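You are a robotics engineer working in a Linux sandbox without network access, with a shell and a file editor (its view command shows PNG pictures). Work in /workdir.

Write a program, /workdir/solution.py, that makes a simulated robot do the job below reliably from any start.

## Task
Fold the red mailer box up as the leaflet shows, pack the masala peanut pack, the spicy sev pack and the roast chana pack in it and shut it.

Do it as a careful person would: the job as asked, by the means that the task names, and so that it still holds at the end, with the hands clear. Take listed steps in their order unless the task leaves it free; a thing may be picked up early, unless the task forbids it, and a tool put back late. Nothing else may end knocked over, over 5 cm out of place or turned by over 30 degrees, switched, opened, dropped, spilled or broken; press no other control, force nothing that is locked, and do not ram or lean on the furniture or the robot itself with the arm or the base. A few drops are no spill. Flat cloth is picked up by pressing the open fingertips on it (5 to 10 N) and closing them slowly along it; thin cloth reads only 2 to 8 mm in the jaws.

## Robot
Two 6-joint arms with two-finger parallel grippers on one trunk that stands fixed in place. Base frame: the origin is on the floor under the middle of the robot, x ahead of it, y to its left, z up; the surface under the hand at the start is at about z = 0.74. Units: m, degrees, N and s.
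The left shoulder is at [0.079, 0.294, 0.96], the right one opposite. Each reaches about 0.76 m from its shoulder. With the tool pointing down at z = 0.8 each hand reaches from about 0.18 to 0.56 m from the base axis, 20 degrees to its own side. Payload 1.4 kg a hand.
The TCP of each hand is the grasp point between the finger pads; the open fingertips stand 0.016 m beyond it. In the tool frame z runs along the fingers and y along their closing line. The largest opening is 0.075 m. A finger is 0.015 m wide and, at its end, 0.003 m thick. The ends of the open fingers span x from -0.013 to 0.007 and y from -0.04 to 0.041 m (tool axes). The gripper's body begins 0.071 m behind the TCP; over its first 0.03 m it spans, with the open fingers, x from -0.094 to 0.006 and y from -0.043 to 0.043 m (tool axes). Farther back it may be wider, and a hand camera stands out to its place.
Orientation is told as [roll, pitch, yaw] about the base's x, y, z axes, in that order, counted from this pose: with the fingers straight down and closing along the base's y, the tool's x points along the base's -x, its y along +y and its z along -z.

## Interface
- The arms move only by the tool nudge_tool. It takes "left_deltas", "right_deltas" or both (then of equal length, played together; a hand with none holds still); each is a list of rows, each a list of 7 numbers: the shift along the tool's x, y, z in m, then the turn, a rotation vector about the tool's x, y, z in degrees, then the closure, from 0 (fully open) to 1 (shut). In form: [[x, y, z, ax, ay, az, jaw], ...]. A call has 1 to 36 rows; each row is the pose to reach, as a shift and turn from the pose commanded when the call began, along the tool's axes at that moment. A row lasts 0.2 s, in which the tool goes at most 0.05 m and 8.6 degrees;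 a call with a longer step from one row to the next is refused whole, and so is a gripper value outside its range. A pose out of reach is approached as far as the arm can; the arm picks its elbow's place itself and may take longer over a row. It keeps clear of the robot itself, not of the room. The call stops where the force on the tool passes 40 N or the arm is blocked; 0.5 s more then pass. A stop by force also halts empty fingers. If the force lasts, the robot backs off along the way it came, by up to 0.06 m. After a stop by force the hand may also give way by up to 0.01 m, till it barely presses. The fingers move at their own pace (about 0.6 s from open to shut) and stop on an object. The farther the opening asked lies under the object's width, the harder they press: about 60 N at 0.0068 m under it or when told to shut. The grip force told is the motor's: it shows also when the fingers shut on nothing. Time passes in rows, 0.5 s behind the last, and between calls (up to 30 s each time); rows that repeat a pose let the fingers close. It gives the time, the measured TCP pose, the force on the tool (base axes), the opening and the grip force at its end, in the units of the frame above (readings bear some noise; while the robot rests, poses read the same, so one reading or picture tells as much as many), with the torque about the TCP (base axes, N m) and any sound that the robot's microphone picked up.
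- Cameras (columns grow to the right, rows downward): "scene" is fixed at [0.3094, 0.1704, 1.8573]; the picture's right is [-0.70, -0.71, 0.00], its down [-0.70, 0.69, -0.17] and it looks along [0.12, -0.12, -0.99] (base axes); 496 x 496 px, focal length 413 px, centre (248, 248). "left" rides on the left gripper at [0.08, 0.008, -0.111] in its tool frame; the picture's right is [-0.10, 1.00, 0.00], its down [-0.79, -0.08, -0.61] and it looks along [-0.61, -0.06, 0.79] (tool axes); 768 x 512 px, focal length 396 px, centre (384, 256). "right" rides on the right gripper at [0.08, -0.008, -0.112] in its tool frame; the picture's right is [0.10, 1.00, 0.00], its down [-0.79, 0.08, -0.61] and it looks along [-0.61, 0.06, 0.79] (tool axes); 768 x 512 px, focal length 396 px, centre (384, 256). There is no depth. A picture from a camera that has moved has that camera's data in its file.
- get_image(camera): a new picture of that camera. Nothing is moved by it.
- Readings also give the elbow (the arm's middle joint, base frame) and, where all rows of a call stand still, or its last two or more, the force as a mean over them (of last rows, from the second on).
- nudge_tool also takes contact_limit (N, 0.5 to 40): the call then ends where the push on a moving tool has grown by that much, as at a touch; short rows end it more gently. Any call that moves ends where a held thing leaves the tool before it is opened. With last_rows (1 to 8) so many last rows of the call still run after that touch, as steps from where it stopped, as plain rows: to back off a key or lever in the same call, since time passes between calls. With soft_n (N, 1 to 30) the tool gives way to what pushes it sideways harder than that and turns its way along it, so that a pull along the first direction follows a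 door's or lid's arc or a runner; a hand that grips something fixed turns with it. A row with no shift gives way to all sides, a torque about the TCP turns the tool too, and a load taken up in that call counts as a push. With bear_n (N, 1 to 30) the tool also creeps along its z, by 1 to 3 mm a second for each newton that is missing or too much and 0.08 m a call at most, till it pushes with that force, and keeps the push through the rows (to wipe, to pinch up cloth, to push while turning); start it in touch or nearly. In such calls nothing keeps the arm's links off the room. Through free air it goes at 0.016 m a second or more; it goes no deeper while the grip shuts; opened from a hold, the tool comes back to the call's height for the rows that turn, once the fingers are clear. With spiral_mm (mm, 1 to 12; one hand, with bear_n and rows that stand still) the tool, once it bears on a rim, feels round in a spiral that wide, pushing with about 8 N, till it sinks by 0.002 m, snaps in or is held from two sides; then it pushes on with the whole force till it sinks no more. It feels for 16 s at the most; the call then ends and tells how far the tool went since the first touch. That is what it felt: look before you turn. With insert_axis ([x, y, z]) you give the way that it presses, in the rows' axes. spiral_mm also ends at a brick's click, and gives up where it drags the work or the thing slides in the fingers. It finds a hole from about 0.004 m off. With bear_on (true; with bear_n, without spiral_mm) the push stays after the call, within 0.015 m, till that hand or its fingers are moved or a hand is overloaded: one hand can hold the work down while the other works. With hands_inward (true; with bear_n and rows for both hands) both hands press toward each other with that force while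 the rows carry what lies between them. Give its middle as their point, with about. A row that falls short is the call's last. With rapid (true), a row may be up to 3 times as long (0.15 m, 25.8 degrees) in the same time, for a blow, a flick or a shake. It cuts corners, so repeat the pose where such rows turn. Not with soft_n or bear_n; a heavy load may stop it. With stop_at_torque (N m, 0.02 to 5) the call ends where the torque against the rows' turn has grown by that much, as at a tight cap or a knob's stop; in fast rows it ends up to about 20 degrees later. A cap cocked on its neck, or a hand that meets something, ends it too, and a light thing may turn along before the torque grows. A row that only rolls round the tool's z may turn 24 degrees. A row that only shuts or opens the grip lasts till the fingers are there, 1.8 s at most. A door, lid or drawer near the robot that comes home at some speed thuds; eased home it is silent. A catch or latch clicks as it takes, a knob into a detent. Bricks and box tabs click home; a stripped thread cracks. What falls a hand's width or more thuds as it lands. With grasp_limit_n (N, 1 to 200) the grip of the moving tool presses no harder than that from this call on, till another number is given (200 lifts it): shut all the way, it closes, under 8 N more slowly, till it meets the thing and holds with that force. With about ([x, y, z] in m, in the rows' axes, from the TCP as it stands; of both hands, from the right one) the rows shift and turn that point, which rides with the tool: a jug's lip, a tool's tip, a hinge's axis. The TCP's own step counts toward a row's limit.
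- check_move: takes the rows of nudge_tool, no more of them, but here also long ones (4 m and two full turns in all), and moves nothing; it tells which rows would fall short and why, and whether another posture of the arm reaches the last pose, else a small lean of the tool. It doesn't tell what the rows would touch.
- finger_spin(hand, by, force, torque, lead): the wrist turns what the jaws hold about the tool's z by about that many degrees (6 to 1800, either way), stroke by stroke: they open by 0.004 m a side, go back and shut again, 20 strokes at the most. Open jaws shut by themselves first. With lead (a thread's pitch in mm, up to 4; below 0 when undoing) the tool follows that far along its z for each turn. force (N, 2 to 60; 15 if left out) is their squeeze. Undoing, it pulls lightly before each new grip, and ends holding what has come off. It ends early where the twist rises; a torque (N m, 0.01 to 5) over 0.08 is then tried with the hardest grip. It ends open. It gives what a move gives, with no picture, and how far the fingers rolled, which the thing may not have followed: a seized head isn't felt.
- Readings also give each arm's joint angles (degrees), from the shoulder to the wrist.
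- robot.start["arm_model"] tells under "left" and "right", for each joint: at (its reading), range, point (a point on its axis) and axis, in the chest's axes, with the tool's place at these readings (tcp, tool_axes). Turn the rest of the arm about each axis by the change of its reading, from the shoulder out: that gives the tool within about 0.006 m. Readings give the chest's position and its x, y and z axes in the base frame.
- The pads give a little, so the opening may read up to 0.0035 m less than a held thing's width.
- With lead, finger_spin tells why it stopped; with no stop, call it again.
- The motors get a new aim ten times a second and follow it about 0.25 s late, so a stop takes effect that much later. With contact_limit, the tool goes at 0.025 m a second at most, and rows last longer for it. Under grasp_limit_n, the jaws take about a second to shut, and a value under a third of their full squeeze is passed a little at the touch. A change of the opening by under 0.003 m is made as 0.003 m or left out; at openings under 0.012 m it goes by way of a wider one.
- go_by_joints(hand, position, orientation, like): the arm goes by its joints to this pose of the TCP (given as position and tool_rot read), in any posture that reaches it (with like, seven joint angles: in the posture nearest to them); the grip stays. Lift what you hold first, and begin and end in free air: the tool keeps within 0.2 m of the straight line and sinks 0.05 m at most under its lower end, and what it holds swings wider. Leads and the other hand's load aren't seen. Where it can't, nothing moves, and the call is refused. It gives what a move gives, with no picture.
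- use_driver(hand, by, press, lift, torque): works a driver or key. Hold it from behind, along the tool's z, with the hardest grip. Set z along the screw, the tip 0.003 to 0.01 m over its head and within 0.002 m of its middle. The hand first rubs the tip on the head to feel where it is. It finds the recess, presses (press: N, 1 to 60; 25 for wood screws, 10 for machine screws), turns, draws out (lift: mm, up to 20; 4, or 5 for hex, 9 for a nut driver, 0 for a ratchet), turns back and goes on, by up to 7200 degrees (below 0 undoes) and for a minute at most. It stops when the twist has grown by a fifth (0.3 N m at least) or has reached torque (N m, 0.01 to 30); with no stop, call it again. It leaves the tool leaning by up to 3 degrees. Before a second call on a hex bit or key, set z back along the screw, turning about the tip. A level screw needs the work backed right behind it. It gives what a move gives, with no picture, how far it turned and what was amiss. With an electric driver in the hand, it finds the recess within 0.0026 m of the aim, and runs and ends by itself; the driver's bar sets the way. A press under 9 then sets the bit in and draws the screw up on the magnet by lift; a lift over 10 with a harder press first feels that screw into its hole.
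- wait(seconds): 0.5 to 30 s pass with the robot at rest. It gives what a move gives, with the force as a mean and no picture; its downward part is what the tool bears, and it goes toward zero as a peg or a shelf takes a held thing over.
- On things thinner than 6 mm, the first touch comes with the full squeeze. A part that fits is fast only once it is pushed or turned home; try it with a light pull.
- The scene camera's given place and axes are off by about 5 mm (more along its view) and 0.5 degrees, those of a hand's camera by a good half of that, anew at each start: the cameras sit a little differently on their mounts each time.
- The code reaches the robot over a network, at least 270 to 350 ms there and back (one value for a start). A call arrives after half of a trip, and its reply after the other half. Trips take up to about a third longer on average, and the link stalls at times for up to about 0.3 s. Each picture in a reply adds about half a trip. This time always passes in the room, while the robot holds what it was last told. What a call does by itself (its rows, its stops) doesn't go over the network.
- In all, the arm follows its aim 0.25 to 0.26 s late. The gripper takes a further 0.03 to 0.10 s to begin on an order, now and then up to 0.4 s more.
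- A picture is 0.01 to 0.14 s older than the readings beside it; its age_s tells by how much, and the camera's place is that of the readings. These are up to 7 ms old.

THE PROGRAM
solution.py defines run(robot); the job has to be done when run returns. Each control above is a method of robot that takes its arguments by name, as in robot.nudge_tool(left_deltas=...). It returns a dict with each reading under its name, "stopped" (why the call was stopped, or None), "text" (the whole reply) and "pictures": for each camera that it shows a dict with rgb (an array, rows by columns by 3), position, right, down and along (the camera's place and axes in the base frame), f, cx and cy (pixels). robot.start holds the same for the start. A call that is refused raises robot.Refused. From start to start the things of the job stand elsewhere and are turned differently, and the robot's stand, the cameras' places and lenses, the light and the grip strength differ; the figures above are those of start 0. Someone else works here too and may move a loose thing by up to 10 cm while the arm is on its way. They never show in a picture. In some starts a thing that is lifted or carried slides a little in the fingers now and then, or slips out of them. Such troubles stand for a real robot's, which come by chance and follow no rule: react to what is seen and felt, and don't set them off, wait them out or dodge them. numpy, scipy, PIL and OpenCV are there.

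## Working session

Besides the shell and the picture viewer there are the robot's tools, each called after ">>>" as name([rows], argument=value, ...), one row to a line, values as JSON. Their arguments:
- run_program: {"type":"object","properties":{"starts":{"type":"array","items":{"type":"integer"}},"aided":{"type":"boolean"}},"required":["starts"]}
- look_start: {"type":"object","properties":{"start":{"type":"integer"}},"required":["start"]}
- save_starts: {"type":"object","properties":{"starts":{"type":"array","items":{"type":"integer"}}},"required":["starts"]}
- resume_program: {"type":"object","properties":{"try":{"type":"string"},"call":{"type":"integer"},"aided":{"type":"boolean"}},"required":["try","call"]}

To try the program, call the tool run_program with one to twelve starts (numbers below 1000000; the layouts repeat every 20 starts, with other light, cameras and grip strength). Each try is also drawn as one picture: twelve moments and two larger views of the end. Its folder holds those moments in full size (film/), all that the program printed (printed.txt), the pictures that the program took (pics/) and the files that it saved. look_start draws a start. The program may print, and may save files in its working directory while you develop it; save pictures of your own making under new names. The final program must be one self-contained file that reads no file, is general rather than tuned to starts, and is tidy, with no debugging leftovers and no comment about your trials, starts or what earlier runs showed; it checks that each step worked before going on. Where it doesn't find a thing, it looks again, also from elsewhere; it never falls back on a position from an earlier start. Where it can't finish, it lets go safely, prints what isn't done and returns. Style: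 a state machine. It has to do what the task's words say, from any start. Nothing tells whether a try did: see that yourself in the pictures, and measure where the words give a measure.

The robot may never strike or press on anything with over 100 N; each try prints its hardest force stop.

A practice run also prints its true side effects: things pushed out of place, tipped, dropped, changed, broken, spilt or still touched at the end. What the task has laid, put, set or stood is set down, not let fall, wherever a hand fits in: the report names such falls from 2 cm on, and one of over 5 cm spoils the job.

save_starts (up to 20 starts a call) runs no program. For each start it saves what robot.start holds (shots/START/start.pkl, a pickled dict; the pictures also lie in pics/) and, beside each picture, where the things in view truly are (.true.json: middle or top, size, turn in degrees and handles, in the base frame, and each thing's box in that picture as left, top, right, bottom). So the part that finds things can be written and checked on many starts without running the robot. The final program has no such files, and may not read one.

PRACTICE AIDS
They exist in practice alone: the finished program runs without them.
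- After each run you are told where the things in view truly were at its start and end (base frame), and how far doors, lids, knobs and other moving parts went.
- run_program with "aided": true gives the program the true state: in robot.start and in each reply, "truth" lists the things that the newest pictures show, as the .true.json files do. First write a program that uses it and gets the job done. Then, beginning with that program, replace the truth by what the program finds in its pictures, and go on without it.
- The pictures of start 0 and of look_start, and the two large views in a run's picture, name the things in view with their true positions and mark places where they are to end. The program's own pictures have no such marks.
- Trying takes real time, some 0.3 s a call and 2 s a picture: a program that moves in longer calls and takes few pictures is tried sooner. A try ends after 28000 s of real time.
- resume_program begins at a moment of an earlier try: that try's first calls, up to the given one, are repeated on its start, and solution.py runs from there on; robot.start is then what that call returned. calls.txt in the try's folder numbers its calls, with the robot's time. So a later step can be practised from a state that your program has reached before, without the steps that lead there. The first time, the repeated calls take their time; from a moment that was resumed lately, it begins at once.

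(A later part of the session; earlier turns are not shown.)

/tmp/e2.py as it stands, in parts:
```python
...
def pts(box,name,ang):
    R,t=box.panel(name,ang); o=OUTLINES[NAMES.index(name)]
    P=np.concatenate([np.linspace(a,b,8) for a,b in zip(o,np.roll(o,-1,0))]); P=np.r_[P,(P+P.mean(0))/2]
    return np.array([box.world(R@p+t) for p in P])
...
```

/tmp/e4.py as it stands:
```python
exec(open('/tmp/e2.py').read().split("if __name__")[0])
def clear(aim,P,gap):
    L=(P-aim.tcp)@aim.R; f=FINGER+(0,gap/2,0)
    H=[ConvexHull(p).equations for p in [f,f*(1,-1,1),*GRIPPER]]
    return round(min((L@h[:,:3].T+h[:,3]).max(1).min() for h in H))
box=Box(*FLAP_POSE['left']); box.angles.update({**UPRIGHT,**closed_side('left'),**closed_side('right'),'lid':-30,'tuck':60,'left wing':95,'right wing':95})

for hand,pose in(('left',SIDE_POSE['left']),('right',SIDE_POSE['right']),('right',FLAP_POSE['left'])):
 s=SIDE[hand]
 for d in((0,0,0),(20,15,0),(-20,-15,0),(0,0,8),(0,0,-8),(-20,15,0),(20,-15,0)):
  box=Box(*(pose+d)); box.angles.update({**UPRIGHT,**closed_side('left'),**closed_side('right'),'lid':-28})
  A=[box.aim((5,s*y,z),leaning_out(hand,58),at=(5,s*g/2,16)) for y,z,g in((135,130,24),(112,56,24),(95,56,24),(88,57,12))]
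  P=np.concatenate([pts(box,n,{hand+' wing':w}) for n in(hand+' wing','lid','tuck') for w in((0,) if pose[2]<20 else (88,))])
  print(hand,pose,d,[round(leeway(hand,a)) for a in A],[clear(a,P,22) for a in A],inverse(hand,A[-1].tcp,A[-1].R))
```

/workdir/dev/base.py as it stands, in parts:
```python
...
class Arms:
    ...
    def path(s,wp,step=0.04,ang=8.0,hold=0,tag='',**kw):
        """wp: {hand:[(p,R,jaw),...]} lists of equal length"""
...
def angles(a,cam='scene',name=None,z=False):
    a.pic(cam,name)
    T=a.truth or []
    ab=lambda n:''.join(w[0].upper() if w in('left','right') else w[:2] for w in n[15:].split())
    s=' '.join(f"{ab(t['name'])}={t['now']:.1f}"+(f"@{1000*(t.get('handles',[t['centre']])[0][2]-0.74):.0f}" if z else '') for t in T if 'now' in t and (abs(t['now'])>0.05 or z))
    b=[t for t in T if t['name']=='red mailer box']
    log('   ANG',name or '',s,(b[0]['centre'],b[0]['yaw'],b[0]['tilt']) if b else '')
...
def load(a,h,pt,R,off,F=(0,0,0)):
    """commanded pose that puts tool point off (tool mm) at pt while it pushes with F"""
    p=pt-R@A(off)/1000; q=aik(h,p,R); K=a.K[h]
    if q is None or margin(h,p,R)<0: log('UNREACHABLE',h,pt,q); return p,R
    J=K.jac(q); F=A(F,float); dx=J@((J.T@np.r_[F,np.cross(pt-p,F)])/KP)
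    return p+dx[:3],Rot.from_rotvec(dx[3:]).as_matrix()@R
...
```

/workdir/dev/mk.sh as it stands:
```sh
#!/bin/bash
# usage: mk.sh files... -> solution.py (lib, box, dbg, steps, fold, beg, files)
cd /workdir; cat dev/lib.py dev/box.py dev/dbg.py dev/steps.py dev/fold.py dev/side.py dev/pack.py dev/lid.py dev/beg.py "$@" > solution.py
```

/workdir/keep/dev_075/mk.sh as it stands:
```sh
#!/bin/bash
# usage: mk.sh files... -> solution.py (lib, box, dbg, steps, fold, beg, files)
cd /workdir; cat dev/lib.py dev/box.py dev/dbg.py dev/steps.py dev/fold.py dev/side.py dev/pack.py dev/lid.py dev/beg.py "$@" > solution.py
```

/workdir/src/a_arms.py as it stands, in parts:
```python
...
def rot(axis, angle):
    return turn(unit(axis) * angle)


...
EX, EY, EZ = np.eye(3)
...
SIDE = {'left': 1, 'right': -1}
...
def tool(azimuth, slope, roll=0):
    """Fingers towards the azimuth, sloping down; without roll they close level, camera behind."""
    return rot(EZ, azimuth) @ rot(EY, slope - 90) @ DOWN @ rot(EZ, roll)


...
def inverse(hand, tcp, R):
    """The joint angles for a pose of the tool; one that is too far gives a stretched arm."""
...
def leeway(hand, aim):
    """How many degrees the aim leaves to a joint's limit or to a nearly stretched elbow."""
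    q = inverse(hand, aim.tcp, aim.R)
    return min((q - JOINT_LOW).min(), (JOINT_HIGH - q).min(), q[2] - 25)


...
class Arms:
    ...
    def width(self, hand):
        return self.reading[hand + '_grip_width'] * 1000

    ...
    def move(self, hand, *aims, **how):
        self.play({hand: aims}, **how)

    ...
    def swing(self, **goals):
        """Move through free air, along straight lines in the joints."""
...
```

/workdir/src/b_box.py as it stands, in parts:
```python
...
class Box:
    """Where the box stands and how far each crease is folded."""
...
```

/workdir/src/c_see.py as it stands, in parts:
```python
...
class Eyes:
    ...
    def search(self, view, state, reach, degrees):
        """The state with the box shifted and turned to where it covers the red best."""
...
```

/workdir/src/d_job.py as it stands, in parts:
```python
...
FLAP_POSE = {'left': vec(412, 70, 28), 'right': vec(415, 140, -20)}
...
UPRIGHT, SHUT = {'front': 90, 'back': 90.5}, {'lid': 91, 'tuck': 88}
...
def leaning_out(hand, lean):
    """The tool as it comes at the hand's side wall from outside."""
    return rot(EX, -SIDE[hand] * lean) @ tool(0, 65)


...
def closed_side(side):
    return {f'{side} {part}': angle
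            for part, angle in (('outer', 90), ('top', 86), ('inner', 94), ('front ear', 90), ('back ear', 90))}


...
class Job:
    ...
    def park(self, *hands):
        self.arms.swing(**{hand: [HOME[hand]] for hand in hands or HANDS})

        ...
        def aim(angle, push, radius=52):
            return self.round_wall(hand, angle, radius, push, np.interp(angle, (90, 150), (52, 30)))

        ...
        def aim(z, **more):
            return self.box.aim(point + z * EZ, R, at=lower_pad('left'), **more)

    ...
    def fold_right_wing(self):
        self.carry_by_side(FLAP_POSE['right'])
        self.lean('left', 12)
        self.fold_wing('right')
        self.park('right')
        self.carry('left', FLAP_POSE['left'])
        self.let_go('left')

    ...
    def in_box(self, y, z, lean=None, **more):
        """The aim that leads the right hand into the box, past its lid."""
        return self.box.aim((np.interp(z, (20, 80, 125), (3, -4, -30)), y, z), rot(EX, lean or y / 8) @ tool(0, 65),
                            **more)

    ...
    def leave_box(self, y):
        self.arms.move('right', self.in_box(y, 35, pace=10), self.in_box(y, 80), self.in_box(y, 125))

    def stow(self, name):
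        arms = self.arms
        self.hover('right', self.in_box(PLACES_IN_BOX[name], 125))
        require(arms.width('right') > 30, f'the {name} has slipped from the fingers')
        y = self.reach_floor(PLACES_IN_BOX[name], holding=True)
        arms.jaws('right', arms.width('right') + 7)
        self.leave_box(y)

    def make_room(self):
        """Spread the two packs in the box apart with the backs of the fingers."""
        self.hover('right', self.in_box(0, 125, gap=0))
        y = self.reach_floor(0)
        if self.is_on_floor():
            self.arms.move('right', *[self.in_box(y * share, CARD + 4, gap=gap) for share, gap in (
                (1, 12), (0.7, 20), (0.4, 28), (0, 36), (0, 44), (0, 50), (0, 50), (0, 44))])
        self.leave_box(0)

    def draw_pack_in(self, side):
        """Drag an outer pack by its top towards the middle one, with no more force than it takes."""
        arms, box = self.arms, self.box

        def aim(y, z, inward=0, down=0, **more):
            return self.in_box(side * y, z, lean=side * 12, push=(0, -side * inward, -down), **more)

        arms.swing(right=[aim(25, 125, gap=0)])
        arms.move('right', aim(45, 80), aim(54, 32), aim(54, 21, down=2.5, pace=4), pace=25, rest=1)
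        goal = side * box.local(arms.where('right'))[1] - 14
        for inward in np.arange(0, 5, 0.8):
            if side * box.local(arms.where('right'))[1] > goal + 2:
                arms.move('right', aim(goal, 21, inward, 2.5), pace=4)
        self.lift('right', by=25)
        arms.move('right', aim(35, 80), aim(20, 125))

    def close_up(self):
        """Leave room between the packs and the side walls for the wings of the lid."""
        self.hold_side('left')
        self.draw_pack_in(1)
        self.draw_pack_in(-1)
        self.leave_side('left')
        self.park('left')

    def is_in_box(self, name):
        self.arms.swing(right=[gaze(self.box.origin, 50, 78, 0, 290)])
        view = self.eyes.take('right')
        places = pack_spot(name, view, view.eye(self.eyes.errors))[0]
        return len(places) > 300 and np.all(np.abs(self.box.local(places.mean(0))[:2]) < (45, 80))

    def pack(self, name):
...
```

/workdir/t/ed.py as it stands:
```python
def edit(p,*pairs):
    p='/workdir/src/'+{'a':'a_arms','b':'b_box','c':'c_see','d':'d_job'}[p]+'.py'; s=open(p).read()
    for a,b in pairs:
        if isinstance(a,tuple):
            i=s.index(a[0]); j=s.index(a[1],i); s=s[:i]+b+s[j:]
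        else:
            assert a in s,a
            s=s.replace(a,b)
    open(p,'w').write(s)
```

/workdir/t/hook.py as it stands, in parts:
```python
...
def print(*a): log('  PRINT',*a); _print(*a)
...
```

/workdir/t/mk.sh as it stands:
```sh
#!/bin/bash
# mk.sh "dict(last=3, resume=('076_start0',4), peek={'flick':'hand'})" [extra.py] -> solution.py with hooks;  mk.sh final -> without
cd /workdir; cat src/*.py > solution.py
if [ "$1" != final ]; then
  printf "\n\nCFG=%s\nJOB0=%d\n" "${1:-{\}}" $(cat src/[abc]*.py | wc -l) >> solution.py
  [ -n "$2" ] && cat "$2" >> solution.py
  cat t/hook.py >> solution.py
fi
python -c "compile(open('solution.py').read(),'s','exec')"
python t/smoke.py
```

```bash
cd /workdir; cat > /tmp/e5.py <<'E'
exec(open('/tmp/e4.py').read().split("for hand,pose")[0])
for slope in (65,75,85,90):
  for pose in (FLAP_POSE['left'],(394,60,23),(425,80,33),(400,55,33),(425,60,22)):
    box=Box(*pose); s=1; box.angles.update({**UPRIGHT,**closed_side('left'),**closed_side('right'),'lid':-28,'tuck':60})
    R=rot(EX,-60)@tool(0,slope)
    A=[box.aim((5, s * y, z), R, at=(5, s * gap / 2, 16), gap=gap) for y,z,gap in((135,130,23),(112,55,23),(88,56,11))]
    P=np.concatenate([pts(box,n,{'left wing':85}) for n in('left wing','lid','tuck')])
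    print(slope,pose,[round(leeway('left',a)) for a in A],inverse('left',A[-1].tcp,A[-1].R).round(),[clear(a,P,22) for a in A])
E
python /tmp/e5.py; grep -n "leaning_out" src/*.py; grep -n "^JOINT_" src/a_arms.py
```

```text
65 [412.  70.  28.] [8, 8, 11] [  7.  33. 164. -77.  66.  63.] [39, 25, 15]
65 (394, 60, 23) [10, 9, 11] [  7.  32. 164. -75.  62.  60.] [39, 25, 15]
65 (425, 80, 33) [6, 7, 8] [  8.  33. 165. -80.  71.  66.] [39, 25, 15]
65 (400, 55, 33) [1, -1, 1] [ 16.  35. 169. -87.  79.  71.] [39, 25, 15]
65 (425, 60, 22) [18, 17, 19] [  5.  32. 156. -66.  60.  59.] [39, 25, 15]
75 [412.  70.  28.] [17, 16, 18] [  2.  29. 157. -60.  53.  57.] [38, 23, 11]
75 (394, 60, 23) [19, 17, 19] [  2.  29. 156. -56.  50.  54.] [38, 23, 11]
75 (425, 80, 33) [14, 14, 16] [  2.  30. 159. -64.  58.  61.] [38, 23, 11]
75 (400, 55, 33) [8, 8, 11] [  9.  31. 164. -72.  64.  66.] [38, 23, 11]
75 (425, 60, 22) [27, 26, 27] [  2.  31. 148. -49.  48.  52.] [38, 23, 11]
85 [412.  70.  28.] [28, 25, 27] [ -1.  29. 148. -41.  43.  49.] [38, 22, 7]
85 (394, 60, 23) [31, 27, 28] [ -0.  29. 147. -36.  40.  45.] [38, 22, 7]
85 (425, 80, 33) [24, 22, 24] [ -2.  30. 151. -47.  46.  54.] [38, 22, 7]
85 (400, 55, 33) [17, 15, 18] [  4.  29. 157. -56.  51.  59.] [38, 22, 7]
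85 (425, 60, 22) [33, 35, 37] [ -0.  32. 138. -29.  40.  43.] [38, 22, 7]
90 [412.  70.  28.] [32, 31, 32] [ -2.  31. 143. -31.  39.  44.] [37, 20, 5]
90 (394, 60, 23) [31, 33, 34] [ -1.  30. 141. -25.  37.  39.] [37, 20, 5]
90 (425, 80, 33) [30, 28, 29] [ -3.  30. 146. -37.  42.  49.] [37, 20, 5]
90 (400, 55, 33) [22, 20, 22] [  3.  29. 153. -47.  45.  55.] [37, 20, 5]
90 (425, 60, 22) [31, 32, 34] [ -1.  34. 132. -18.  36.  38.] [37, 20, 5]
src/d_job.py:45:def leaning_out(hand, lean):
src/d_job.py:503:            return box.aim(R @ vec(0, s * 210, -5) + t, leaning_out(hand, lean), push * R[:, 2],
src/d_job.py:506:        level, low = arms.here(holder), leaning_out(hand, 52)
src/d_job.py:524:                                leaning_out(hand, np.interp(angle, (35, 90), (54, 12))), push * normal,
src/d_job.py:599:            return box.aim((5, s * y, z), leaning_out(hand, 60), at=(5, s * gap / 2, 16), gap=gap, **more)
73:JOINT_LOW = vec(-148, -88, 2, -88, 2, -118)
74:JOINT_HIGH = vec(173, 118, 175, 88, 178, 118)
75:JOINT_STIFFNESS = vec(80, 80, 80, 10, 10, 10) * 1000  # N mm per radian
```

```bash
cd /workdir; python - <<'E'
import sys; sys.path.insert(0,'t')
from ed import edit
edit('d',("def leaning_out(hand, lean):","def leaning_out(hand, lean, slope=65):"),
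("return rot(EX, -SIDE[hand] * lean) @ tool(0, 65)","return rot(EX, -SIDE[hand] * lean) @ tool(0, slope)"),
("def hold_side(self, hand):","def hold_side(self, hand, slope=65):"),
("leaning_out(hand, 60), at=(5, s * gap / 2, 16), gap=gap, **more)","leaning_out(hand, 60, slope), at=(5, s * gap / 2, 16), gap=gap, **more)"),
("        self.hold_side('left')\n        self.draw","        self.hold_side('left', 80)\n        self.draw"))
E
t/mk.sh "dict(packs=1,last=14,resume=('119_start79',14),peek={'draw_pack':'scene'})"
```

```text
Trouble while trying to pack the roast chana pack: the box is not to be made out
smoke ok
```

>>> resume_program(try="119_start79", call=391, aided=true)

```text
start 79: the program ran to its end; ended at 855 s after 66 calls; force stops 0; side effects: none; picture: runs/121_start79/film.png
truly, at the start (base frame, m): red mailer box middle [0.428, 0.128, 0.741], turned -90.0 degrees; masala peanut pack middle [0.35, -0.177, 0.757], turned -89.0 degrees; red mailer box inside top [0.432, 0.128, 0.743], turned -90.0 degrees; spicy sev pack middle [0.426, -0.171, 0.757], turned -86.0 degrees; roast chana pack middle [0.502, -0.166, 0.757], turned -83.0 degrees; red mailer box front wall middle [0.339, 0.128, 0.741], turned to 0.0 degrees (shut 90.0, open 0.0); red mailer box right front ear middle [0.34, 0.013, 0.741], turned to -0.0 degrees (shut 90.0, open 0.0); red mailer box right outer wall middle [0.428, 0.002, 0.741], turned to -0.0 degrees (shut 90.0, open 0.0); red mailer box left front ear middle [0.341, 0.243, 0.741], turned to -0.0 degrees (shut 90.0, open 0.0); red mailer box right wall top middle [0.428, -0.034, 0.741], turned to 0.0 degrees (shut 90.0, open 0.0); red mailer box left outer wall middle [0.429, 0.254,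 0.741], turned to -0.0 degrees (shut 90.0, open 0.0); red mailer box right inner wall middle [0.427, -0.069, 0.741], turned to 0.0 degrees (shut 90.0, open 0.0); red mailer box back wall middle [0.517, 0.127, 0.741], turned to -0.0 degrees (shut 90.0, open 0.0); red mailer box right back ear middle [0.515, 0.012, 0.741], turned to 0.0 degrees (shut 90.0, open 0.0); red mailer box left wall top middle [0.429, 0.29, 0.741], turned to 0.0 degrees (shut 90.0, open 0.0); red mailer box left back ear middle [0.516, 0.242, 0.741], turned to 0.0 degrees (shut 90.0, open 0.0)
truly, at the end (base frame, m): red mailer box middle [0.399, 0.05, 0.741], turned -67.0 degrees; masala peanut pack middle [0.377, 0.1, 0.752], turned -162.0 degrees; red mailer box inside top [0.402, 0.051, 0.743], turned -67.0 degrees; spicy sev pack middle [0.414, 0.004, 0.752], turned -153.0 degrees; roast chana pack middle [0.395, 0.049, 0.752], turned -157.0 degrees; pack tray middle [0.426, -0.172, 0.747], turned -86.0 degrees; red mailer box right wall top middle [0.434, -0.033, 0.807], turned to 80.3 degrees (shut 90.0, open 0.0); red mailer box right outer wall middle [0.435, -0.036, 0.774], turned to 89.6 degrees (shut 90.0, open 0.0); red mailer box right inner wall middle [0.433, -0.03, 0.776], turned to 99.0 degrees (shut 90.0, open 0.0); red mailer box left lid wing middle [0.432, 0.153, 0.865], turned to 90.0 degrees (shut 90.0, open 0.0); red mailer box right lid wing middle [0.496, 0.004, 0.865], turned to 93.9 degrees (shut 90.0, open 0.0); red mailer box front wall middle [0.346, 0.027, 0.774], turned to 89.5 degrees (shut 90.0, open 0.0); red mailer box left wall top middle [0.363, 0.133, 0.807], turned to 82.5 degrees (shut 90.0, open 0.0); red mailer box left outer wall middle [0.362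, 0.136, 0.774], turned to 89.6 degrees (shut 90.0, open 0.0); red mailer box left inner wall middle [0.365, 0.129, 0.775], turned to 96.8 degrees (shut 90.0, open 0.0); red mailer box tuck flap middle [0.499, 0.092, 0.918], turned to 69.4 degrees (shut 90.0, open 0.0)
truly, parts that move: red mailer box front wall turns from 90 (shut) to 0 (open) degrees: 0 at the start, 0 to 89.5 on the way, 89.5 at the end; red mailer box right front ear turns from 90 (shut) to 0 (open) degrees: -0 at the start, -0 to 89.5 on the way, 89.5 at the end; red mailer box right outer wall turns from 90 (shut) to 0 (open) degrees: -0 at the start, -0 to 89.6 on the way, 89.6 at the end; red mailer box left front ear turns from 90 (shut) to 0 (open) degrees: -0 at the start, -0 to 89.5 on the way, 89.5 at the end; red mailer box right wall top turns from 90 (shut) to 0 (open) degrees: 0 at the start, 0 to 80.3 on the way, 80.3 at the end; red mailer box left outer wall turns from 90 (shut) to 0 (open) degrees: -0 at the start, -0 to 89.8 on the way, 89.6 at the end; red mailer box right inner wall turns from 90 (shut) to 0 (open) degrees: 0 at the start, 0 to 99 on the way, 99 at the end; red mailer box back wall turns from 90 (shut) to 0 (open) degrees: -0 at the start, -0 to 89.9 on the way, 89.9 at the end
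```

```bash
cd /workdir; cat > t/pk.sh <<'E'
#!/bin/bash
sed -n '/stow:[0-9]*\/pack.* r (/h;/leave_box.*stow/,$p' runs/$1*/log.txt | sed 's/  */ /g; s/\[ /[/g' | sed -E 's/(SEE #[0-9]+) [^ ]+ (\[[^]]*\]).*(masa.*)/\1 \2 \3/' | cut -c1-130
E
chmod +x t/pk.sh; t/pk.sh 121
```

```text
m #414 leave_box:779/stow:787 r at[-28 0 122] e[2 0 -3] w48
s #415 park:125/pack:836 r at[-170 -230 205] e[2 -1 0] w75
s #416 hover:139/hold_side:601 l at[6 136 130] e[1 1 0] w23
L #418 confirm:135/hover:140 sl 0.75 [396 59 24] d[1. 2.4 1.2] 
m #419 hold_side:602/close_up:816 l at[5 89 59] e[0 1 3] w10
m #420 hold_side:605/close_up:816 l at[6 95 57] e[1 1 -2] w11
m #421 hold_side:605/close_up:816 l at[5 95 55] e[-1 1 -2] w12
s #422 draw_pack_in:805/close_up:817 r at[-35 25 125] e[-5 0 0] w0
m #423 draw_pack_in:806/close_up:817 r at[-2 51 23] e[-4 -3 2] w0
 SEE #424 [399. 50. 23. 0.] masa[-2 55 12]-5 spic[-5 -49 12]4 roas[-4 1 12]0
m #425 draw_pack_in:810/close_up:817 r at[0 47 23] e[-3 11 2] w0
 SEE #426 [399. 50. 23. 0.] masa[-2 55 12]-5 spic[-5 -49 12]4 roas[-4 1 12]0
m #427 draw_pack_in:810/close_up:817 r at[0 44 23] e[-3 8 2] w0
 SEE #428 [399. 50. 23. 0.] masa[-2 55 12]-5 spic[-5 -49 12]4 roas[-4 1 12]0
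m #429 draw_pack_in:810/close_up:817 r at[2 39 22] e[-1 2 1] w0
 SEE #430 [399. 50. 23. 0.] masa[-2 55 12]-5 spic[-5 -49 12]4 roas[-4 1 12]0
m #431 draw_pack_in:810/close_up:817 r at[2 36 22] e[-1 0 1] w0
 SEE #432 [399. 50. 23. 0.] masa[-1 54 13]-5 spic[-5 -49 12]4 roas[-4 1 12]0
m #433 lift:155/draw_pack_in:811 r at[0 38 42] e[-2 2 -6] w0
m #434 draw_pack_in:812/close_up:817 r at[-28 22 123] e[2 2 -2] w0
 SEE #435 [399. 50. 23. 0.] masa[-2 55 12]-5 spic[-5 -49 12]4 roas[-4 1 12]0
s #436 draw_pack_in:805/close_up:818 r at[-30 -25 127] e[0 0 2] w0
m #437 draw_pack_in:806/close_up:818 r at[-2 -54 21] e[-5 0 0] w0
 SEE #438 [399. 50. 23. 0.] masa[-2 55 12]-5 spic[-5 -49 12]4 roas[-4 1 12]0
m #439 draw_pack_in:810/close_up:818 r at[-3 -47 21] e[-6 -7 0] w0
 SEE #440 [399. 50. 23. 0.] masa[-2 55 12]-5 spic[-5 -49 12]4 roas[-4 1 12]0
m #441 draw_pack_in:810/close_up:818 r at[-2 -45 21] e[-5 -5 0] w0
 SEE #442 [399. 50. 23. 0.] masa[-2 55 12]-5 spic[-5 -49 12]4 roas[-4 1 12]0
m #443 draw_pack_in:810/close_up:818 r at[-2 -42 21] e[-5 -2 0] w0
 SEE #444 [399. 50. 23. 0.] masa[-2 55 12]-5 spic[-5 -49 12]4 roas[-4 1 12]0
m #445 draw_pack_in:810/close_up:818 r at[0 -37 21] e[-3 3 0] w0
 SEE #446 [399. 50. 23. 0.] masa[-2 55 12]-5 spic[-4 -48 12]4 roas[-4 1 12]0
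m #447 lift:155/draw_pack_in:811 r at[-1 -39 41] e[-1 -2 -5] w0
m #448 draw_pack_in:812/close_up:818 r at[-32 -19 120] e[-2 1 -5] w0
 SEE #449 [399. 50. 23. 0.] masa[-2 55 12]-5 spic[-4 -48 12]4 roas[-4 1 12]0
m #450 leave_side:610/close_up:819 l at[5 165 123] e[0 0 -2] w10
s #451 park:125/close_up:820 l at[150 352 204] e[-1 -3 -1] w75
s #452 is_in_box:823/pack:838 r at[-2 -1 -3] e[-2 -1 -3] w75
s #454 park:125/inspect:128 l at[150 351 205] e[-1 -3 0] w75
s #454 park:125/inspect:128 r at[-170 -218 206] e[3 0 1] w75
L #457 inspect:132 slr 0.88 [400 53 24] d[0.9 3. 1. ] Rt86(80)
== 15 shut the lid #457 t854 real106
STOP
t854 real106 calls457 off [-1.3 0.8 -0.9 2.2 -1.9 -2. ] [1.2 0.4 -0.3 -1.8 1. -5.2]
```

```bash
cd /workdir; python - <<'E'
import pickle,glob,re,numpy as np
for d in sorted(glob.glob('runs/11[2-9]_*')):
    try: D=pickle.load(open(d+'/data.pkl','rb')); log=open(d+'/log.txt').read()
    except Exception: continue
    m=re.search(r'== 15 shut the lid #(\d+)',log)
    if not m or '== 0 ' not in log: continue
    n=int(m[1]); L=[l for l in D['looks'] if l['views'][-1][0]<=n and l['truth'][0]]
    A={}
    for l in L: A.update(l['truth'][0])
    print(d[5:],'Lw %.0f x%d  Rw %.0f x%d'%(A['left wing'],log.count('== 9 '),A['right wing'],log.count('== 8 ')),'OK' if 'folded, packed' in log else 'FAIL',log.count('== 15 '),end=' | ')
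E
```

```text
116_start48 Lw 94 x1  Rw 92 x1 OK 1 | 116_start54 Lw 95 x1  Rw 96 x1 OK 1 | 116_start56 Lw 90 x1  Rw 92 x1 OK 1 | 116_start58 Lw 91 x1  Rw 92 x1 OK 1 | 116_start59 Lw 90 x1  Rw 93 x1 OK 1 | 116_start60 Lw 90 x1  Rw 91 x1 OK 1 | 116_start62 Lw 91 x1  Rw 93 x2 OK 1 | 116_start63 Lw 89 x1  Rw 94 x1 OK 1 | 117_start61 Lw 90 x1  Rw 92 x1 OK 2 | 117_start64 Lw 96 x1  Rw 92 x1 OK 4 | 117_start65 Lw 93 x1  Rw 96 x1 OK 1 | 117_start66 Lw 89 x1  Rw 92 x2 OK 1 | 117_start67 Lw 81 x2  Rw 92 x2 OK 4 | 117_start68 Lw 94 x1  Rw 95 x2 OK 1 | 117_start69 Lw 94 x1  Rw 94 x1 OK 1 | 117_start70 Lw 92 x1  Rw 94 x2 OK 1 | 117_start71 Lw 91 x1  Rw 91 x1 OK 1 | 118_start44 Lw 91 x1  Rw 95 x1 OK 1 | 118_start64 Lw 94 x1  Rw 92 x1 OK 1 | 118_start67 Lw 95 x1  Rw 92 x2 OK 1 | 118_start70 Lw 88 x1  Rw 89 x2 OK 1 | 118_start72 Lw 92 x1  Rw 91 x1 OK 1 | 118_start73 Lw 93 x1  Rw 92 x1 OK 1 | 118_start74 Lw 91 x1  Rw 90 x2 OK 1 | 118_start75 Lw 91 x1  Rw 91 x1 OK 1 | 119_start44 Lw 92 x1  Rw 95 x1 FAIL 5 | 119_start64 Lw 92 x1  Rw 96 x1 FAIL 5 | 119_start76 Lw 88 x1  Rw 96 x1 OK 1 | 119_start77 Lw 94 x2  Rw 96 x1 FAIL 5 | 119_start78 Lw 90 x1  Rw 92 x1 OK 1 | 119_start79 Lw 90 x1  Rw 94 x1 FAIL 1 | 
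```

```bash
cd /workdir; python - <<'E'
import sys; sys.path.insert(0,'t')
from ed import edit
s=open('src/d_job.py').read()
a=s.index("    def draw_pack_in(self, side):"); b=s.index("    def is_in_box(self, name):")
new='''    def close_up(self, side):
        """Push an outer pack in, to leave room for the wing; the shut fingertips get behind it along the wall."""
        def aim(y, z, down=0, **more):
            return self.in_box(side * y, z, lean=side * 23, push=-down * EZ, **more)

        self.arms.swing(right=[aim(25, 125, gap=0)])
        self.arms.move('right', aim(52, 80), aim(68, 35), aim(88, 35, pace=6), aim(88, 14, 1.5, pace=5), pace=25, rest=1)
        self.arms.move('right', aim(68, 14, 0.5), pace=4, rest=1)
        self.arms.move('right', aim(70, 35, pace=10), aim(52, 80), aim(25, 125))

'''
open('src/d_job.py','w').write(s[:a]+new+s[b:])
edit('d',("""                self.park('right')
                self.close_up()
""","""                self.close_up(1)
                self.close_up(-1)
"""),("def leaning_out(hand, lean, slope=65):","def leaning_out(hand, lean):"),
("return rot(EX, -SIDE[hand] * lean) @ tool(0, slope)","return rot(EX, -SIDE[hand] * lean) @ tool(0, 65)"),
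("def hold_side(self, hand, slope=65):","def hold_side(self, hand):"),
("leaning_out(hand, 60, slope), at","leaning_out(hand, 60), at"),
("(0, 36), (0, 44), (0, 50), (0, 50), (0, 44))])","(0, 36), (0, 42), (0, 46), (0, 46), (0, 40))])"),
("arms.width('right') + 7)","arms.width('right') + 6)"))
E
t/mk.sh "dict(packs=1,last=14,resume=('119_start79',14),peek={'close_up':'scene','make_room':'scene','leave_box':'scene'})"
```

```text
Trouble while trying to pack the roast chana pack: the box is not to be made out
smoke ok
```

>>> resume_program(try="119_start79", call=391, aided=true)

```text
start 79: the program ran to its end; ended at 827 s after 46 calls; force stops 0; side effects: none; picture: runs/122_start79/film.png
truly, at the start (base frame, m): red mailer box middle [0.428, 0.128, 0.741], turned -90.0 degrees; masala peanut pack middle [0.35, -0.177, 0.757], turned -89.0 degrees; red mailer box inside top [0.432, 0.128, 0.743], turned -90.0 degrees; spicy sev pack middle [0.426, -0.171, 0.757], turned -86.0 degrees; roast chana pack middle [0.502, -0.166, 0.757], turned -83.0 degrees; red mailer box front wall middle [0.339, 0.128, 0.741], turned to 0.0 degrees (shut 90.0, open 0.0); red mailer box right front ear middle [0.34, 0.013, 0.741], turned to -0.0 degrees (shut 90.0, open 0.0); red mailer box right outer wall middle [0.428, 0.002, 0.741], turned to -0.0 degrees (shut 90.0, open 0.0); red mailer box left front ear middle [0.341, 0.243, 0.741], turned to -0.0 degrees (shut 90.0, open 0.0); red mailer box right wall top middle [0.428, -0.034, 0.741], turned to 0.0 degrees (shut 90.0, open 0.0); red mailer box left outer wall middle [0.429, 0.254, 0.741], turned to -0.0 degrees (shut 90.0, open 0.0); red mailer box right inner wall middle [0.427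, -0.069, 0.741], turned to 0.0 degrees (shut 90.0, open 0.0); red mailer box back wall middle [0.517, 0.127, 0.741], turned to -0.0 degrees (shut 90.0, open 0.0); red mailer box right back ear middle [0.515, 0.012, 0.741], turned to 0.0 degrees (shut 90.0, open 0.0); red mailer box left wall top middle [0.429, 0.29, 0.741], turned to 0.0 degrees (shut 90.0, open 0.0); red mailer box left back ear middle [0.516, 0.242, 0.741], turned to 0.0 degrees (shut 90.0, open 0.0)
truly, at the end (base frame, m): red mailer box middle [0.395, 0.057, 0.741], turned -67.0 degrees; masala peanut pack middle [0.378, 0.097, 0.752], turned -159.0 degrees; red mailer box inside top [0.398, 0.059, 0.743], turned -67.0 degrees; spicy sev pack middle [0.409, 0.015, 0.752], turned -153.0 degrees; roast chana pack middle [0.391, 0.056, 0.752], turned -157.0 degrees; pack tray middle [0.426, -0.172, 0.747], turned -86.0 degrees; red mailer box right wall top middle [0.43, -0.026, 0.807], turned to 80.8 degrees (shut 90.0, open 0.0); red mailer box right outer wall middle [0.432, -0.029, 0.774], turned to 89.6 degrees (shut 90.0, open 0.0); red mailer box right inner wall middle [0.429, -0.022, 0.776], turned to 98.5 degrees (shut 90.0, open 0.0); red mailer box left lid wing middle [0.428, 0.161, 0.865], turned to 90.0 degrees (shut 90.0, open 0.0); red mailer box right lid wing middle [0.492, 0.011, 0.865], turned to 93.9 degrees (shut 90.0, open 0.0); red mailer box front wall middle [0.343, 0.035, 0.774], turned to 89.5 degrees (shut 90.0, open 0.0); red mailer box left wall top middle [0.359, 0.14, 0.807], turned to 83.0 degrees (shut 90.0, open 0.0); red mailer box left outer wall middle [0.358, 0.143, 0.774], turned to 89.6 degrees (shut 90.0, open 0.0); red mailer box left inner wall middle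 [0.361, 0.136, 0.775], turned to 96.3 degrees (shut 90.0, open 0.0); red mailer box tuck flap middle [0.495, 0.1, 0.918], turned to 69.4 degrees (shut 90.0, open 0.0)
truly, parts that move: red mailer box front wall turns from 90 (shut) to 0 (open) degrees: 0 at the start, 0 to 89.5 on the way, 89.5 at the end; red mailer box right front ear turns from 90 (shut) to 0 (open) degrees: -0 at the start, -0 to 89.5 on the way, 89.5 at the end; red mailer box right outer wall turns from 90 (shut) to 0 (open) degrees: -0 at the start, -0 to 89.6 on the way, 89.6 at the end; red mailer box left front ear turns from 90 (shut) to 0 (open) degrees: -0 at the start, -0 to 89.5 on the way, 89.5 at the end; red mailer box right wall top turns from 90 (shut) to 0 (open) degrees: 0 at the start, 0 to 80.8 on the way, 80.8 at the end; red mailer box left outer wall turns from 90 (shut) to 0 (open) degrees: -0 at the start, -0 to 89.6 on the way, 89.6 at the end; red mailer box right inner wall turns from 90 (shut) to 0 (open) degrees: 0 at the start, 0 to 99 on the way, 98.5 at the end; red mailer box back wall turns from 90 (shut) to 0 (open) degrees: -0 at the start, -0 to 89.9 on the way, 89.9 at the end
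```

```bash
cd /workdir; sed -i "s#/leave_box.\*stow/,#/reach_floor/,#" t/pk.sh; t/pk.sh 122 | grep -v "^s \|^j\|pick"
```

```text
m #395 reach_floor:770/make_room:792 r at[-7 0 83] e[-3 0 3] w0
m #396 reach_floor:772/make_room:792 r at[-4 -1 4] e[-7 -1 -2] w0
m #397 make_room:794/pack:817 r at[1 1 6] e[-2 1 0] w40
 SEE #398 [395. 56. 23. 0.] masa[-1 53 12]-4 spic[-4 -46 12]4 roas[12 -246 17]-16
m #399 leave_box:779/make_room:796 r at[-30 1 123] e[0 1 -2] w40
 SEE #400 [395. 56. 23. 0.] masa[-1 53 12]-4 spic[-4 -46 12]4 roas[12 -246 17]-16
L #412 confirm:135/hover:140 sr 0.86 [394 64 24] d[-1.2 7.8 1.1] Rt86(80)
m #413 reach_floor:770/stow:785 r at[-7 -1 79] e[-3 -1 -1] w41
m #414 reach_floor:772/stow:785 r at[-3 -2 6] e[-6 -2 0] w41
m #416 leave_box:779/stow:787 r at[-30 0 121] e[0 0 -4] w47
 SEE #417 [395. 56. 23. 0.] masa[-1 53 12]-4 spic[-4 -50 12]4 roas[-4 2 12]0
m #419 close_up:804/pack:822 r at[-1 85 14] e[-4 -3 0] w0
 SEE #420 [394. 59. 23. 0.] masa[-1 53 12]-5 spic[-5 -49 12]4 roas[-4 2 12]0
m #421 close_up:805/pack:822 r at[2 73 14] e[-1 5 0] w0
 SEE #422 [394. 60. 23. 0.] masa[0 43 12]-2 spic[-5 -50 12]4 roas[-4 0 12]-1
m #423 close_up:806/pack:822 r at[-29 25 125] e[1 0 0] w0
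 SEE #424 [394. 60. 23. 0.] masa[0 43 12]-2 spic[-5 -50 12]4 roas[-4 0 12]-1
m #426 close_up:804/pack:823 r at[1 -85 14] e[-2 3 0] w0
 SEE #427 [395. 57. 23. 0.] masa[0 43 12]-2 spic[-4 -50 12]4 roas[-4 1 12]-1
m #428 close_up:805/pack:823 r at[2 -71 15] e[-1 -3 1] w0
 SEE #429 [395. 57. 23. 0.] masa[0 43 12]-2 spic[-4 -44 12]4 roas[-4 1 12]0
m #430 close_up:806/pack:823 r at[-32 -23 122] e[-2 2 -3] w0
 SEE #431 [395. 57. 23. 0.] masa[0 43 12]-2 spic[-4 -44 12]4 roas[-4 1 12]0
L #437 inspect:132 slr 0.90 [396 60 24] d[1.2 3.1 1. ] Rt86(81)
== 15 shut the lid #437 t825 real64
STOP
t825 real64 calls437 off [-1.3 0.8 -0.9 2.1 -1.9 -2.1] [1.2 0.4 -0.3 -1.9 0.9 -5.2]
```

```bash
cd /workdir; for r in 76 79; do sed -n '/== 15/,$p' runs/119_start$r/log.txt | sed 's/  */ /g; s/\[ /[/g' | grep -v "follow" | cut -c1-200 | tail -24; echo; done
```

```text
L #471 confirm:135/hover:140 sr 0.85 [434 68 22] d[-12.3 10.3 1.3] Rt86(80)
m #472 hold_side:602/shut:910 r at[7 -91 58] e[2 -3 2] w11
 SEE #473 hold_side:602/shut:910 [445. 62. 21. 0.] Rt80 Ro90 Ri99 Rw96 back89 front89 lid-26 tuck67 Li97 Lt82 masa[-4 57 12]-6 spic[-8 -55 12]4 roas[-6 -10 12]7
m #474 hold_side:605/shut:910 r at[7 -96 56] e[0 -1 -3] w12
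 SEE #475 hold_side:605/shut:910 [445. 62. 21. 0.] Rt80 Ro90 Ri99 Rw96 back89 front89 lid-26 tuck67 Li97 Lt82 masa[-4 57 12]-6 spic[-8 -55 12]4 roas[-6 -10 12]7
m #476 hold_side:605/shut:910 r at[6 -96 53] e[0 1 -3] w12
 SEE #477 hold_side:605/shut:910 [445. 62. 21. 0.] Rt80 Ro90 Ri99 Rw96 back89 front89 lid-26 tuck67 Li97 Lt82 masa[-4 57 12]-6 spic[-8 -55 12]4 roas[-6 -10 12]7
s #478 hover:139/feel_front:863 l at[-78 80 128] e[0 0 -2] w38
L #480 confirm:135/hover:140 sl 0.72 [432 71 23] d[-13.2 8.6 2.3] Rt86(80)
m #481 feel_front:864/lead_tuck_in:873 l at[-75 -27 57] e[0 -2 1] w38
m #482 feel_front:865/lead_tuck_in:873 l at[-64 -23 55] e[-8 2 -1] w38
m #483 feel_front:867/lead_tuck_in:873 l at[-78 79 128] e[0 -1 -2] w38
s #484 lead_tuck_in:881/shut:915 l at[87 -25 256] e[0 0 5] w60
 PRINT Trouble while trying to shut the lid: stopped in row 3 (left hand): the arm was blocked; the commanded pose is now the measured one
== 99 back off #485 t921 real1707
j #487 back_off:175 l (72.0,) w71.9
j #489 back_off:175 r (20.9,) w21.1
m #490 back_off:181 r at[-14 -133 195] e[-1 0 -5] w21
s #491 park:125/inspect:128 l at[104 353 207] e[-4 -3 2] w75
s #491 park:125/inspect:128 r at[-205 -221 205] e[2 1 0] w75
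L #494 inspect:132/back_off:183 slr 0.60 0.61 0.61 0.61 0.61 0.59 0.26 0.61 0.61 0.61 0.61 0.58 0.34 0.21 0.33 0.34 0.61 0.61 [461 83 19] d[-12.6 9.1 1.9] lid334 tuck91(67)~11 Lw87 Rw97~28 Rt86(80)
 PRINT The box is folded, packed and shut.
END
t931 real1748 calls494 off [-2.1 1.6 -0.3 7.1 -0.6 1.5] [1. -0.4 0.8 -0.7 -0.8 1.9]

 PRINT Trouble while trying to fold the tuck flap: the left hand has missed the card
== 99 back off #512 t963 real1789
j #514 back_off:175 l (15,) w15.1
j #516 back_off:175 r (75.0,) w74.8
m #517 back_off:181 l at[15 69 196] e[1 2 -4] w15
s #518 park:125/inspect:128 l at[177 291 205] e[0 -1 0] w75
s #518 park:125/inspect:128 r at[-285 -175 205] e[1 0 0] w75
L #521 inspect:132/back_off:183 slr 0.77 [455 100 39] d[4.3 5.7 1.4] lid110(80)~12 tuck-100(98)~12 Lw91(89)~12 Rw93~12 Rt86(81)
== 10 fold the tuck flap #521 t974 real1805
s #522 hover:139/straddle:266 l at[10 87 96] e[2 -3 1] w38
L #524 confirm:135/hover:140 sl 0.81 0.81 [453 99 39] d[2.1 4.8 1.4] lid110(80)~12 tuck-100(98)~12 Lw91(89)~12 Rw93~12 Rt86(81)
m #525 straddle:267/carry_by_side:270 l at[17 82 74] e[9 -8 47] w38
j #526 pinch:161/carry_by_side:271 l (0, 40) w0.0
 PRINT Trouble while trying to fold the tuck flap: the left hand has missed the card
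== 99 back off #526 t987 real1821
j #528 back_off:175 l (15,) w15.1
j #530 back_off:175 r (75.0,) w74.8
m #531 back_off:181 l at[12 69 197] e[1 2 -3] w15
s #532 park:125/inspect:128 l at[167 303 205] e[0 -1 0] w75
s #532 park:125/inspect:128 r at[-293 -164 205] e[1 0 0] w75
L #535 inspect:132/back_off:183 slr 0.76 [466 95 38] d[3.7 6.4 1. ] lid111(80)~5 tuck-101(98)~11 Lw91(89)~12 Rw93~12 Rt86(81)
 PRINT Not done: fold the tuck flap, shut the lid
END
t998 real1839 calls535 off [-1.5 1. -1.2 2. -1.9 -1.9] [1. 0.3 -0.4 -2. 1. -4.9]
```

```bash
cd /workdir; sed -n '/#484/,/back off/p' runs/119_start76/log.txt | sed 's/  */ /g; s/\[ /[/g' | cut -c1-200; grep -n "^ *48[3-6]\b" runs/119_start76/calls.txt | cut -c1-260; grep "^L" runs/119_start76/log.txt | sed 's/  */ /g; s/\[ /[/g' | awk '{print $2,$3}' > /dev/null; grep "^L" runs/119_start76/log.txt | sed 's/  */ /g; s/\[ /[/g' | sed -E 's/^L (#[0-9]+) [^ ]+ ([a-z]+).* (0\.[0-9]+) (\[[^]]*\]) (d\[[^]]*\]).*/\1 \2 \3 \4 \5/' | tr '\n' ';' | cut -c1-3000
```

```text
s #484 lead_tuck_in:881/shut:915 l at[87 -25 256] e[0 0 5] w60
 ! 485 follow:849/lead_tuck_in:883 {'stopped': 'stopped in row 3 (left hand): the arm was blocked; the commanded pose is now the measured one', 'stopped in row 3 (left hand)': 'the arm was blocked; th
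m #485 follow:849/lead_tuck_in:883 l at[89 -25 208] e[2 0 -8] w62
 PRINT Trouble while trying to shut the lid: stopped in row 3 (left hand): the arm was blocked; the commanded pose is now the measured one
== 99 back off #485 t921 real1707
483:483 913.7 s nudge_tool
484:484 918.7 s nudge_tool
485:485 920.6 s nudge_tool
486:486 921.6 s go_by_joints
#6 l 0.96 [362 200 -25] d[-9.1 2.1 2.4];#8 l 0.85 [355 191 -26] d[-16.1 -7.1 1.3];#10 l 0.96 [352 193 -26] d[-18.7 -4.9 1.3];#12 l 0.96 [348 198 -25] d[-23.2 -0.4 1.6];#15 r 0.96 [354 204 -23] d[-17. 6.1 3.7];#17 r 0.98 [357 208 -24] d[-13.9 10.2 2.5];#19 r 0.90 [359 207 -24] d[-11.9 9.2 2.6];#21 r 0.97 [358 205 -26] d[-12.7 7.3 1.5];#26 slr 0.97 [360 203 -26] d[-10.9 5.2 0.9];#29 sl 0.95 [359 202 -26] d[-12.3 4. 1. ];#36 sl 0.82 [384 195 18] d[-12.8 4.5 1.6];#39 sl 0.94 [384 197 17] d[-13.3 5.6 1.2];#46 sl 0.91 [378 193 65] d[-14.2 5.5 1.7];#49 sl 0.88 [378 192 65] d[-14. 5.4 1.5];#56 sl 0.92 [404 144 90] d[-12.8 6. 0.9];#59 sl 0.92 [404 144 90] d[-12.7 6.4 1. ];#66 sl 0.90 [407 118 94] d[-12.8 6.2 1. ];#70 slr 0.92 [407 119 94] d[-13. 6.9 1.3];#73 sr 0.97 [407 119 94] d[-12.8 6.9 1.3];#83 sl 0.93 [407 121 94] d[-13.5 7.5 1.4];#93 slr 0.91 [408 121 95] d[-13.3 6.7 1.5];#96 sl 0.95 [407 120 94] d[-13.9 5.9 1.4];#119 slr 0.87 [407 122 95] d[-13.7 5.8 1.5];#123 sr 0.97 [408 122 95] d[-13.4 5.8 1.5];#130 sl 0.97 [407 117 94] d[-13.3 7.6 1.9];#149 slr 0.98 [407 117 94] d[-13.8 7.2 2. ];#153 sr 0.93 [408 117 94] d[-13.5 7.2 2. ];#160 sl 0.92 [408 116 94] d[-13.4 7.8 1.3];#177 slr 0.98 [408 116 94] d[-13.2 7.5 1.3];#180 sl 0.83 [407 113 94] d[-13.5 5. 0.6];#185 sr 0.97 [411 201 13] d[-17.1 7.7 1.6];#191 slr 0.95 [411 201 13] d[-16.7 8. 1.6];#194 sr 0.96 [411 201 13] d[-16.7 7.9 1.6];#204 sl 0.86 [411 201 12] d[-16.8 7.7 1.7];#211 sl 0.93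 [411 201 12] d[-16.7 7.7 1.8];#242 slr 0.95 [413 196 12] d[-15.9 9.4 1.1];#245 sl 0.87 [413 196 12] d[-15.7 8.6 1. ];#250 sr 0.92 [376 191 -3] d[-17.1 6.6 2.3];#258 sr 0.83 [376 192 -4] d[-14.4 7.4 1.1];#265 sr 0.89 [376 193 -4] d[-14.3 8.2 1. ];#293 slr 0.89 [376 193 -4] d[-13.9 8.3 1.4];#296 sl 0.83 [378 193 -4] d[-12.4 7.6 1.1];#301 sr 0.88 [413 149 -20] d[-12.4 6.7 1.4];#317 sr 0.94 [418 67 27] d[-11.1 8.3 1.7];#324 slr 0.93 [417 68 26] d[-12. 9.2 1.4];#327 sr 0.81 [416 69 26] d[-12.7 9.8 1. ];#348 slr 0.76 [420 66 25] d[-12. 9.1 1.3];#351 sr 0.84 [419 66 25] d[-12.9 9.5 0.9];#367 slr 0.68 [421 66 24] d[-12. 9.1 1.5];#370 sr 0.81 [423 64 25] d[-10.3 7.5 1.6];#381 slr 0.92 [421 65 24] d[-11.7 9.1 2. ];#393 sr 0.86 [421 65 24] d[-12.2 8.9 1.9];#403 slr 0.93 [421 66 24] d[-11.8 9.5 1.7];#415 sr 0.90 [421 66 24] d[-12. 9.7 1.8];#425 slr 0.92 [421 66 24] d[-11.9 9.9 1.6];#428 sr 0.91 [421 66 24] d[-12.2 10.1 1.8];#444 sr 0.93 [422 65 24] d[-12.2 10.3 1.9];#468 slr 0.90 [433 68 22] d[-12.8 9.9 1.3];#471 sr 0.85 [434 68 22] d[-12.3 10.3 1.3];#480 sl 0.72 [432 71 23] d[-13.2 8.6 2.3];#494 slr 0.61 [461 83 19] d[-12.6 9.1 1.9];
```

```bash
cd /workdir; python - <<'E'
import pickle,numpy as np
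np.set_printoptions(precision=1,suppress=True,linewidth=200)
D=pickle.load(open('runs/119_start76/data.pkl','rb'))
for l in D['lags'][-6:]:
    print(l['tag'],l['hand'],'before',l['before'],'q',l['q'],'F',l['F'])
    if 'follow' in l['tag'] or 'lead' in l['tag']: print(l['path'][-8:])
print()
for r in ('119_start78','118_start75','118_start72'):
  D=pickle.load(open(f'runs/{r}/data.pkl','rb'))
  print(r,[l['q'].round() for l in D['lags'] if 'follow' in l['tag']][:3])
E
ls runs/119_start76 runs/119_start76/film; grep -A3 "^485 " runs/119_start76/calls.txt
```

```text
feel_front:867/lead_tuck_in:873 left before [ 51.   21.3 132.9 -29.4 104.9 -38.8] q [ 47.3 -12.6 149.5 -13.  103.4 -41.3] F [1.4, -1.5, -0.4]
[[ 53.3  21.2 133.3 -29.6 107.4 -37.1]
 [ 53.3  17.  132.1 -24.3 107.4 -37.1]
 [ 53.3  13.3 130.5 -18.9 107.4 -37.1]
 [ 52.3   8.5 134.9 -18.8 106.7 -37.9]
 [ 51.2   3.5 139.1 -18.2 105.9 -38.7]
 [ 50.   -1.8 143.  -17.  105.  -39.6]
 [ 48.6  -7.4 146.6 -15.2 104.  -40.6]
 [ 46.9 -13.3 149.7 -12.7 102.7 -41.7]]
lead_tuck_in:881/shut:915 left before [ 47.3 -12.6 149.5 -13.  103.4 -41.3] q [  8.5  61.2  24.3  68.9  25.2 -28.5] F [1.8, -0.7, -0.2]
[[ -5.1  30.9  76.4  80.3  25.6 -63.1]
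 [ -4.6  36.1  66.8  82.2  25.4 -60.7]
 [ -4.2  41.4  57.3  84.1  25.2 -58.3]
 [ -3.7  46.6  47.7  86.1  25.  -56. ]
 [ -3.3  51.8  38.2  88.   24.8 -53.6]
 [  0.6  55.9  32.1  82.6  24.9 -45.3]
 [  4.6  60.   26.1  77.2  25.  -37. ]
 [  8.5  64.1  20.   71.9  25.1 -28.7]]
follow:849/lead_tuck_in:883 left before [  8.5  61.2  24.3  68.9  25.2 -28.5] q [  8.   61.   38.   58.4  22.1 -29.1] F [-3.1, -0.3, 0.6]
[[  8.5  64.1  20.   71.9  25.1 -28.7]
 [  8.5  61.8  27.2  67.4  25.1 -29.1]
 [  8.6  61.   31.4  64.5  25.1 -29.6]
 [  8.6  60.8  34.5  62.1  25.1 -30. ]]
back_off:181 right before [14.9 52.7 91.8 -2.  34.9 27.1] q [ 9.7 35.9 84.9 29.9 32.2 18.3] F [-1.2, 0.1, -0.9]
park:125/inspect:128 left before [  7.9  60.9  38.1  58.3  22.4 -29.1] q [-27.8  17.8  85.7  69.7  62.3 -94.3] F [2.8, 1.8, 0.4]
park:125/inspect:128 right before [ 9.7 35.9 84.9 29.9 32.2 18.3] q [  7.8  -9.8 118.6  51.7  66.8 -50.6] F [2.6, 0.7, 0.2]

119_start78 [array([  5.,  45.,  62.,  46.,  35., -35.]), array([  6.,  42.,  71.,  39.,  36., -33.]), array([  6.,  50.,  63.,  55.,  21., -23.])]
118_start75 [array([  6.,  44.,  63.,  42.,  34., -34.]), array([  7.,  40.,  72.,  36.,  35., -32.]), array([  7.,  49.,  64.,  50.,  19., -20.])]
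118_start72 [array([  4.,  43.,  66.,  47.,  34., -36.]), array([  5.,  40.,  75.,  40.,  35., -35.]), array([  5.,  49.,  67.,  56.,  20., -24.])]
runs/119_start76:
calls.txt
data.pkl
film
film.png
log.txt
pics
printed.txt
solution.py
state0.pkl
state1.pkl
state10.pkl
state11.pkl
state12.pkl
state13.pkl
state14.pkl
state15.pkl
state2.pkl
state3.pkl
state3_1.pkl
state4.pkl
state6.pkl
state8.pkl
state9.pkl
state99.pkl

runs/119_start76/film:
00_0s.png
01_111s.png
02_229s.png
03_407s.png
04_542s.png
05_690s.png
06_757s.png
07_823s.png
08_868s.png
09_893s.png
10_902s.png
11_932s.png
485 920.6 s nudge_tool
486 921.6 s go_by_joints
487 922.9 s nudge_tool
488 923.9 s go_by_joints
```

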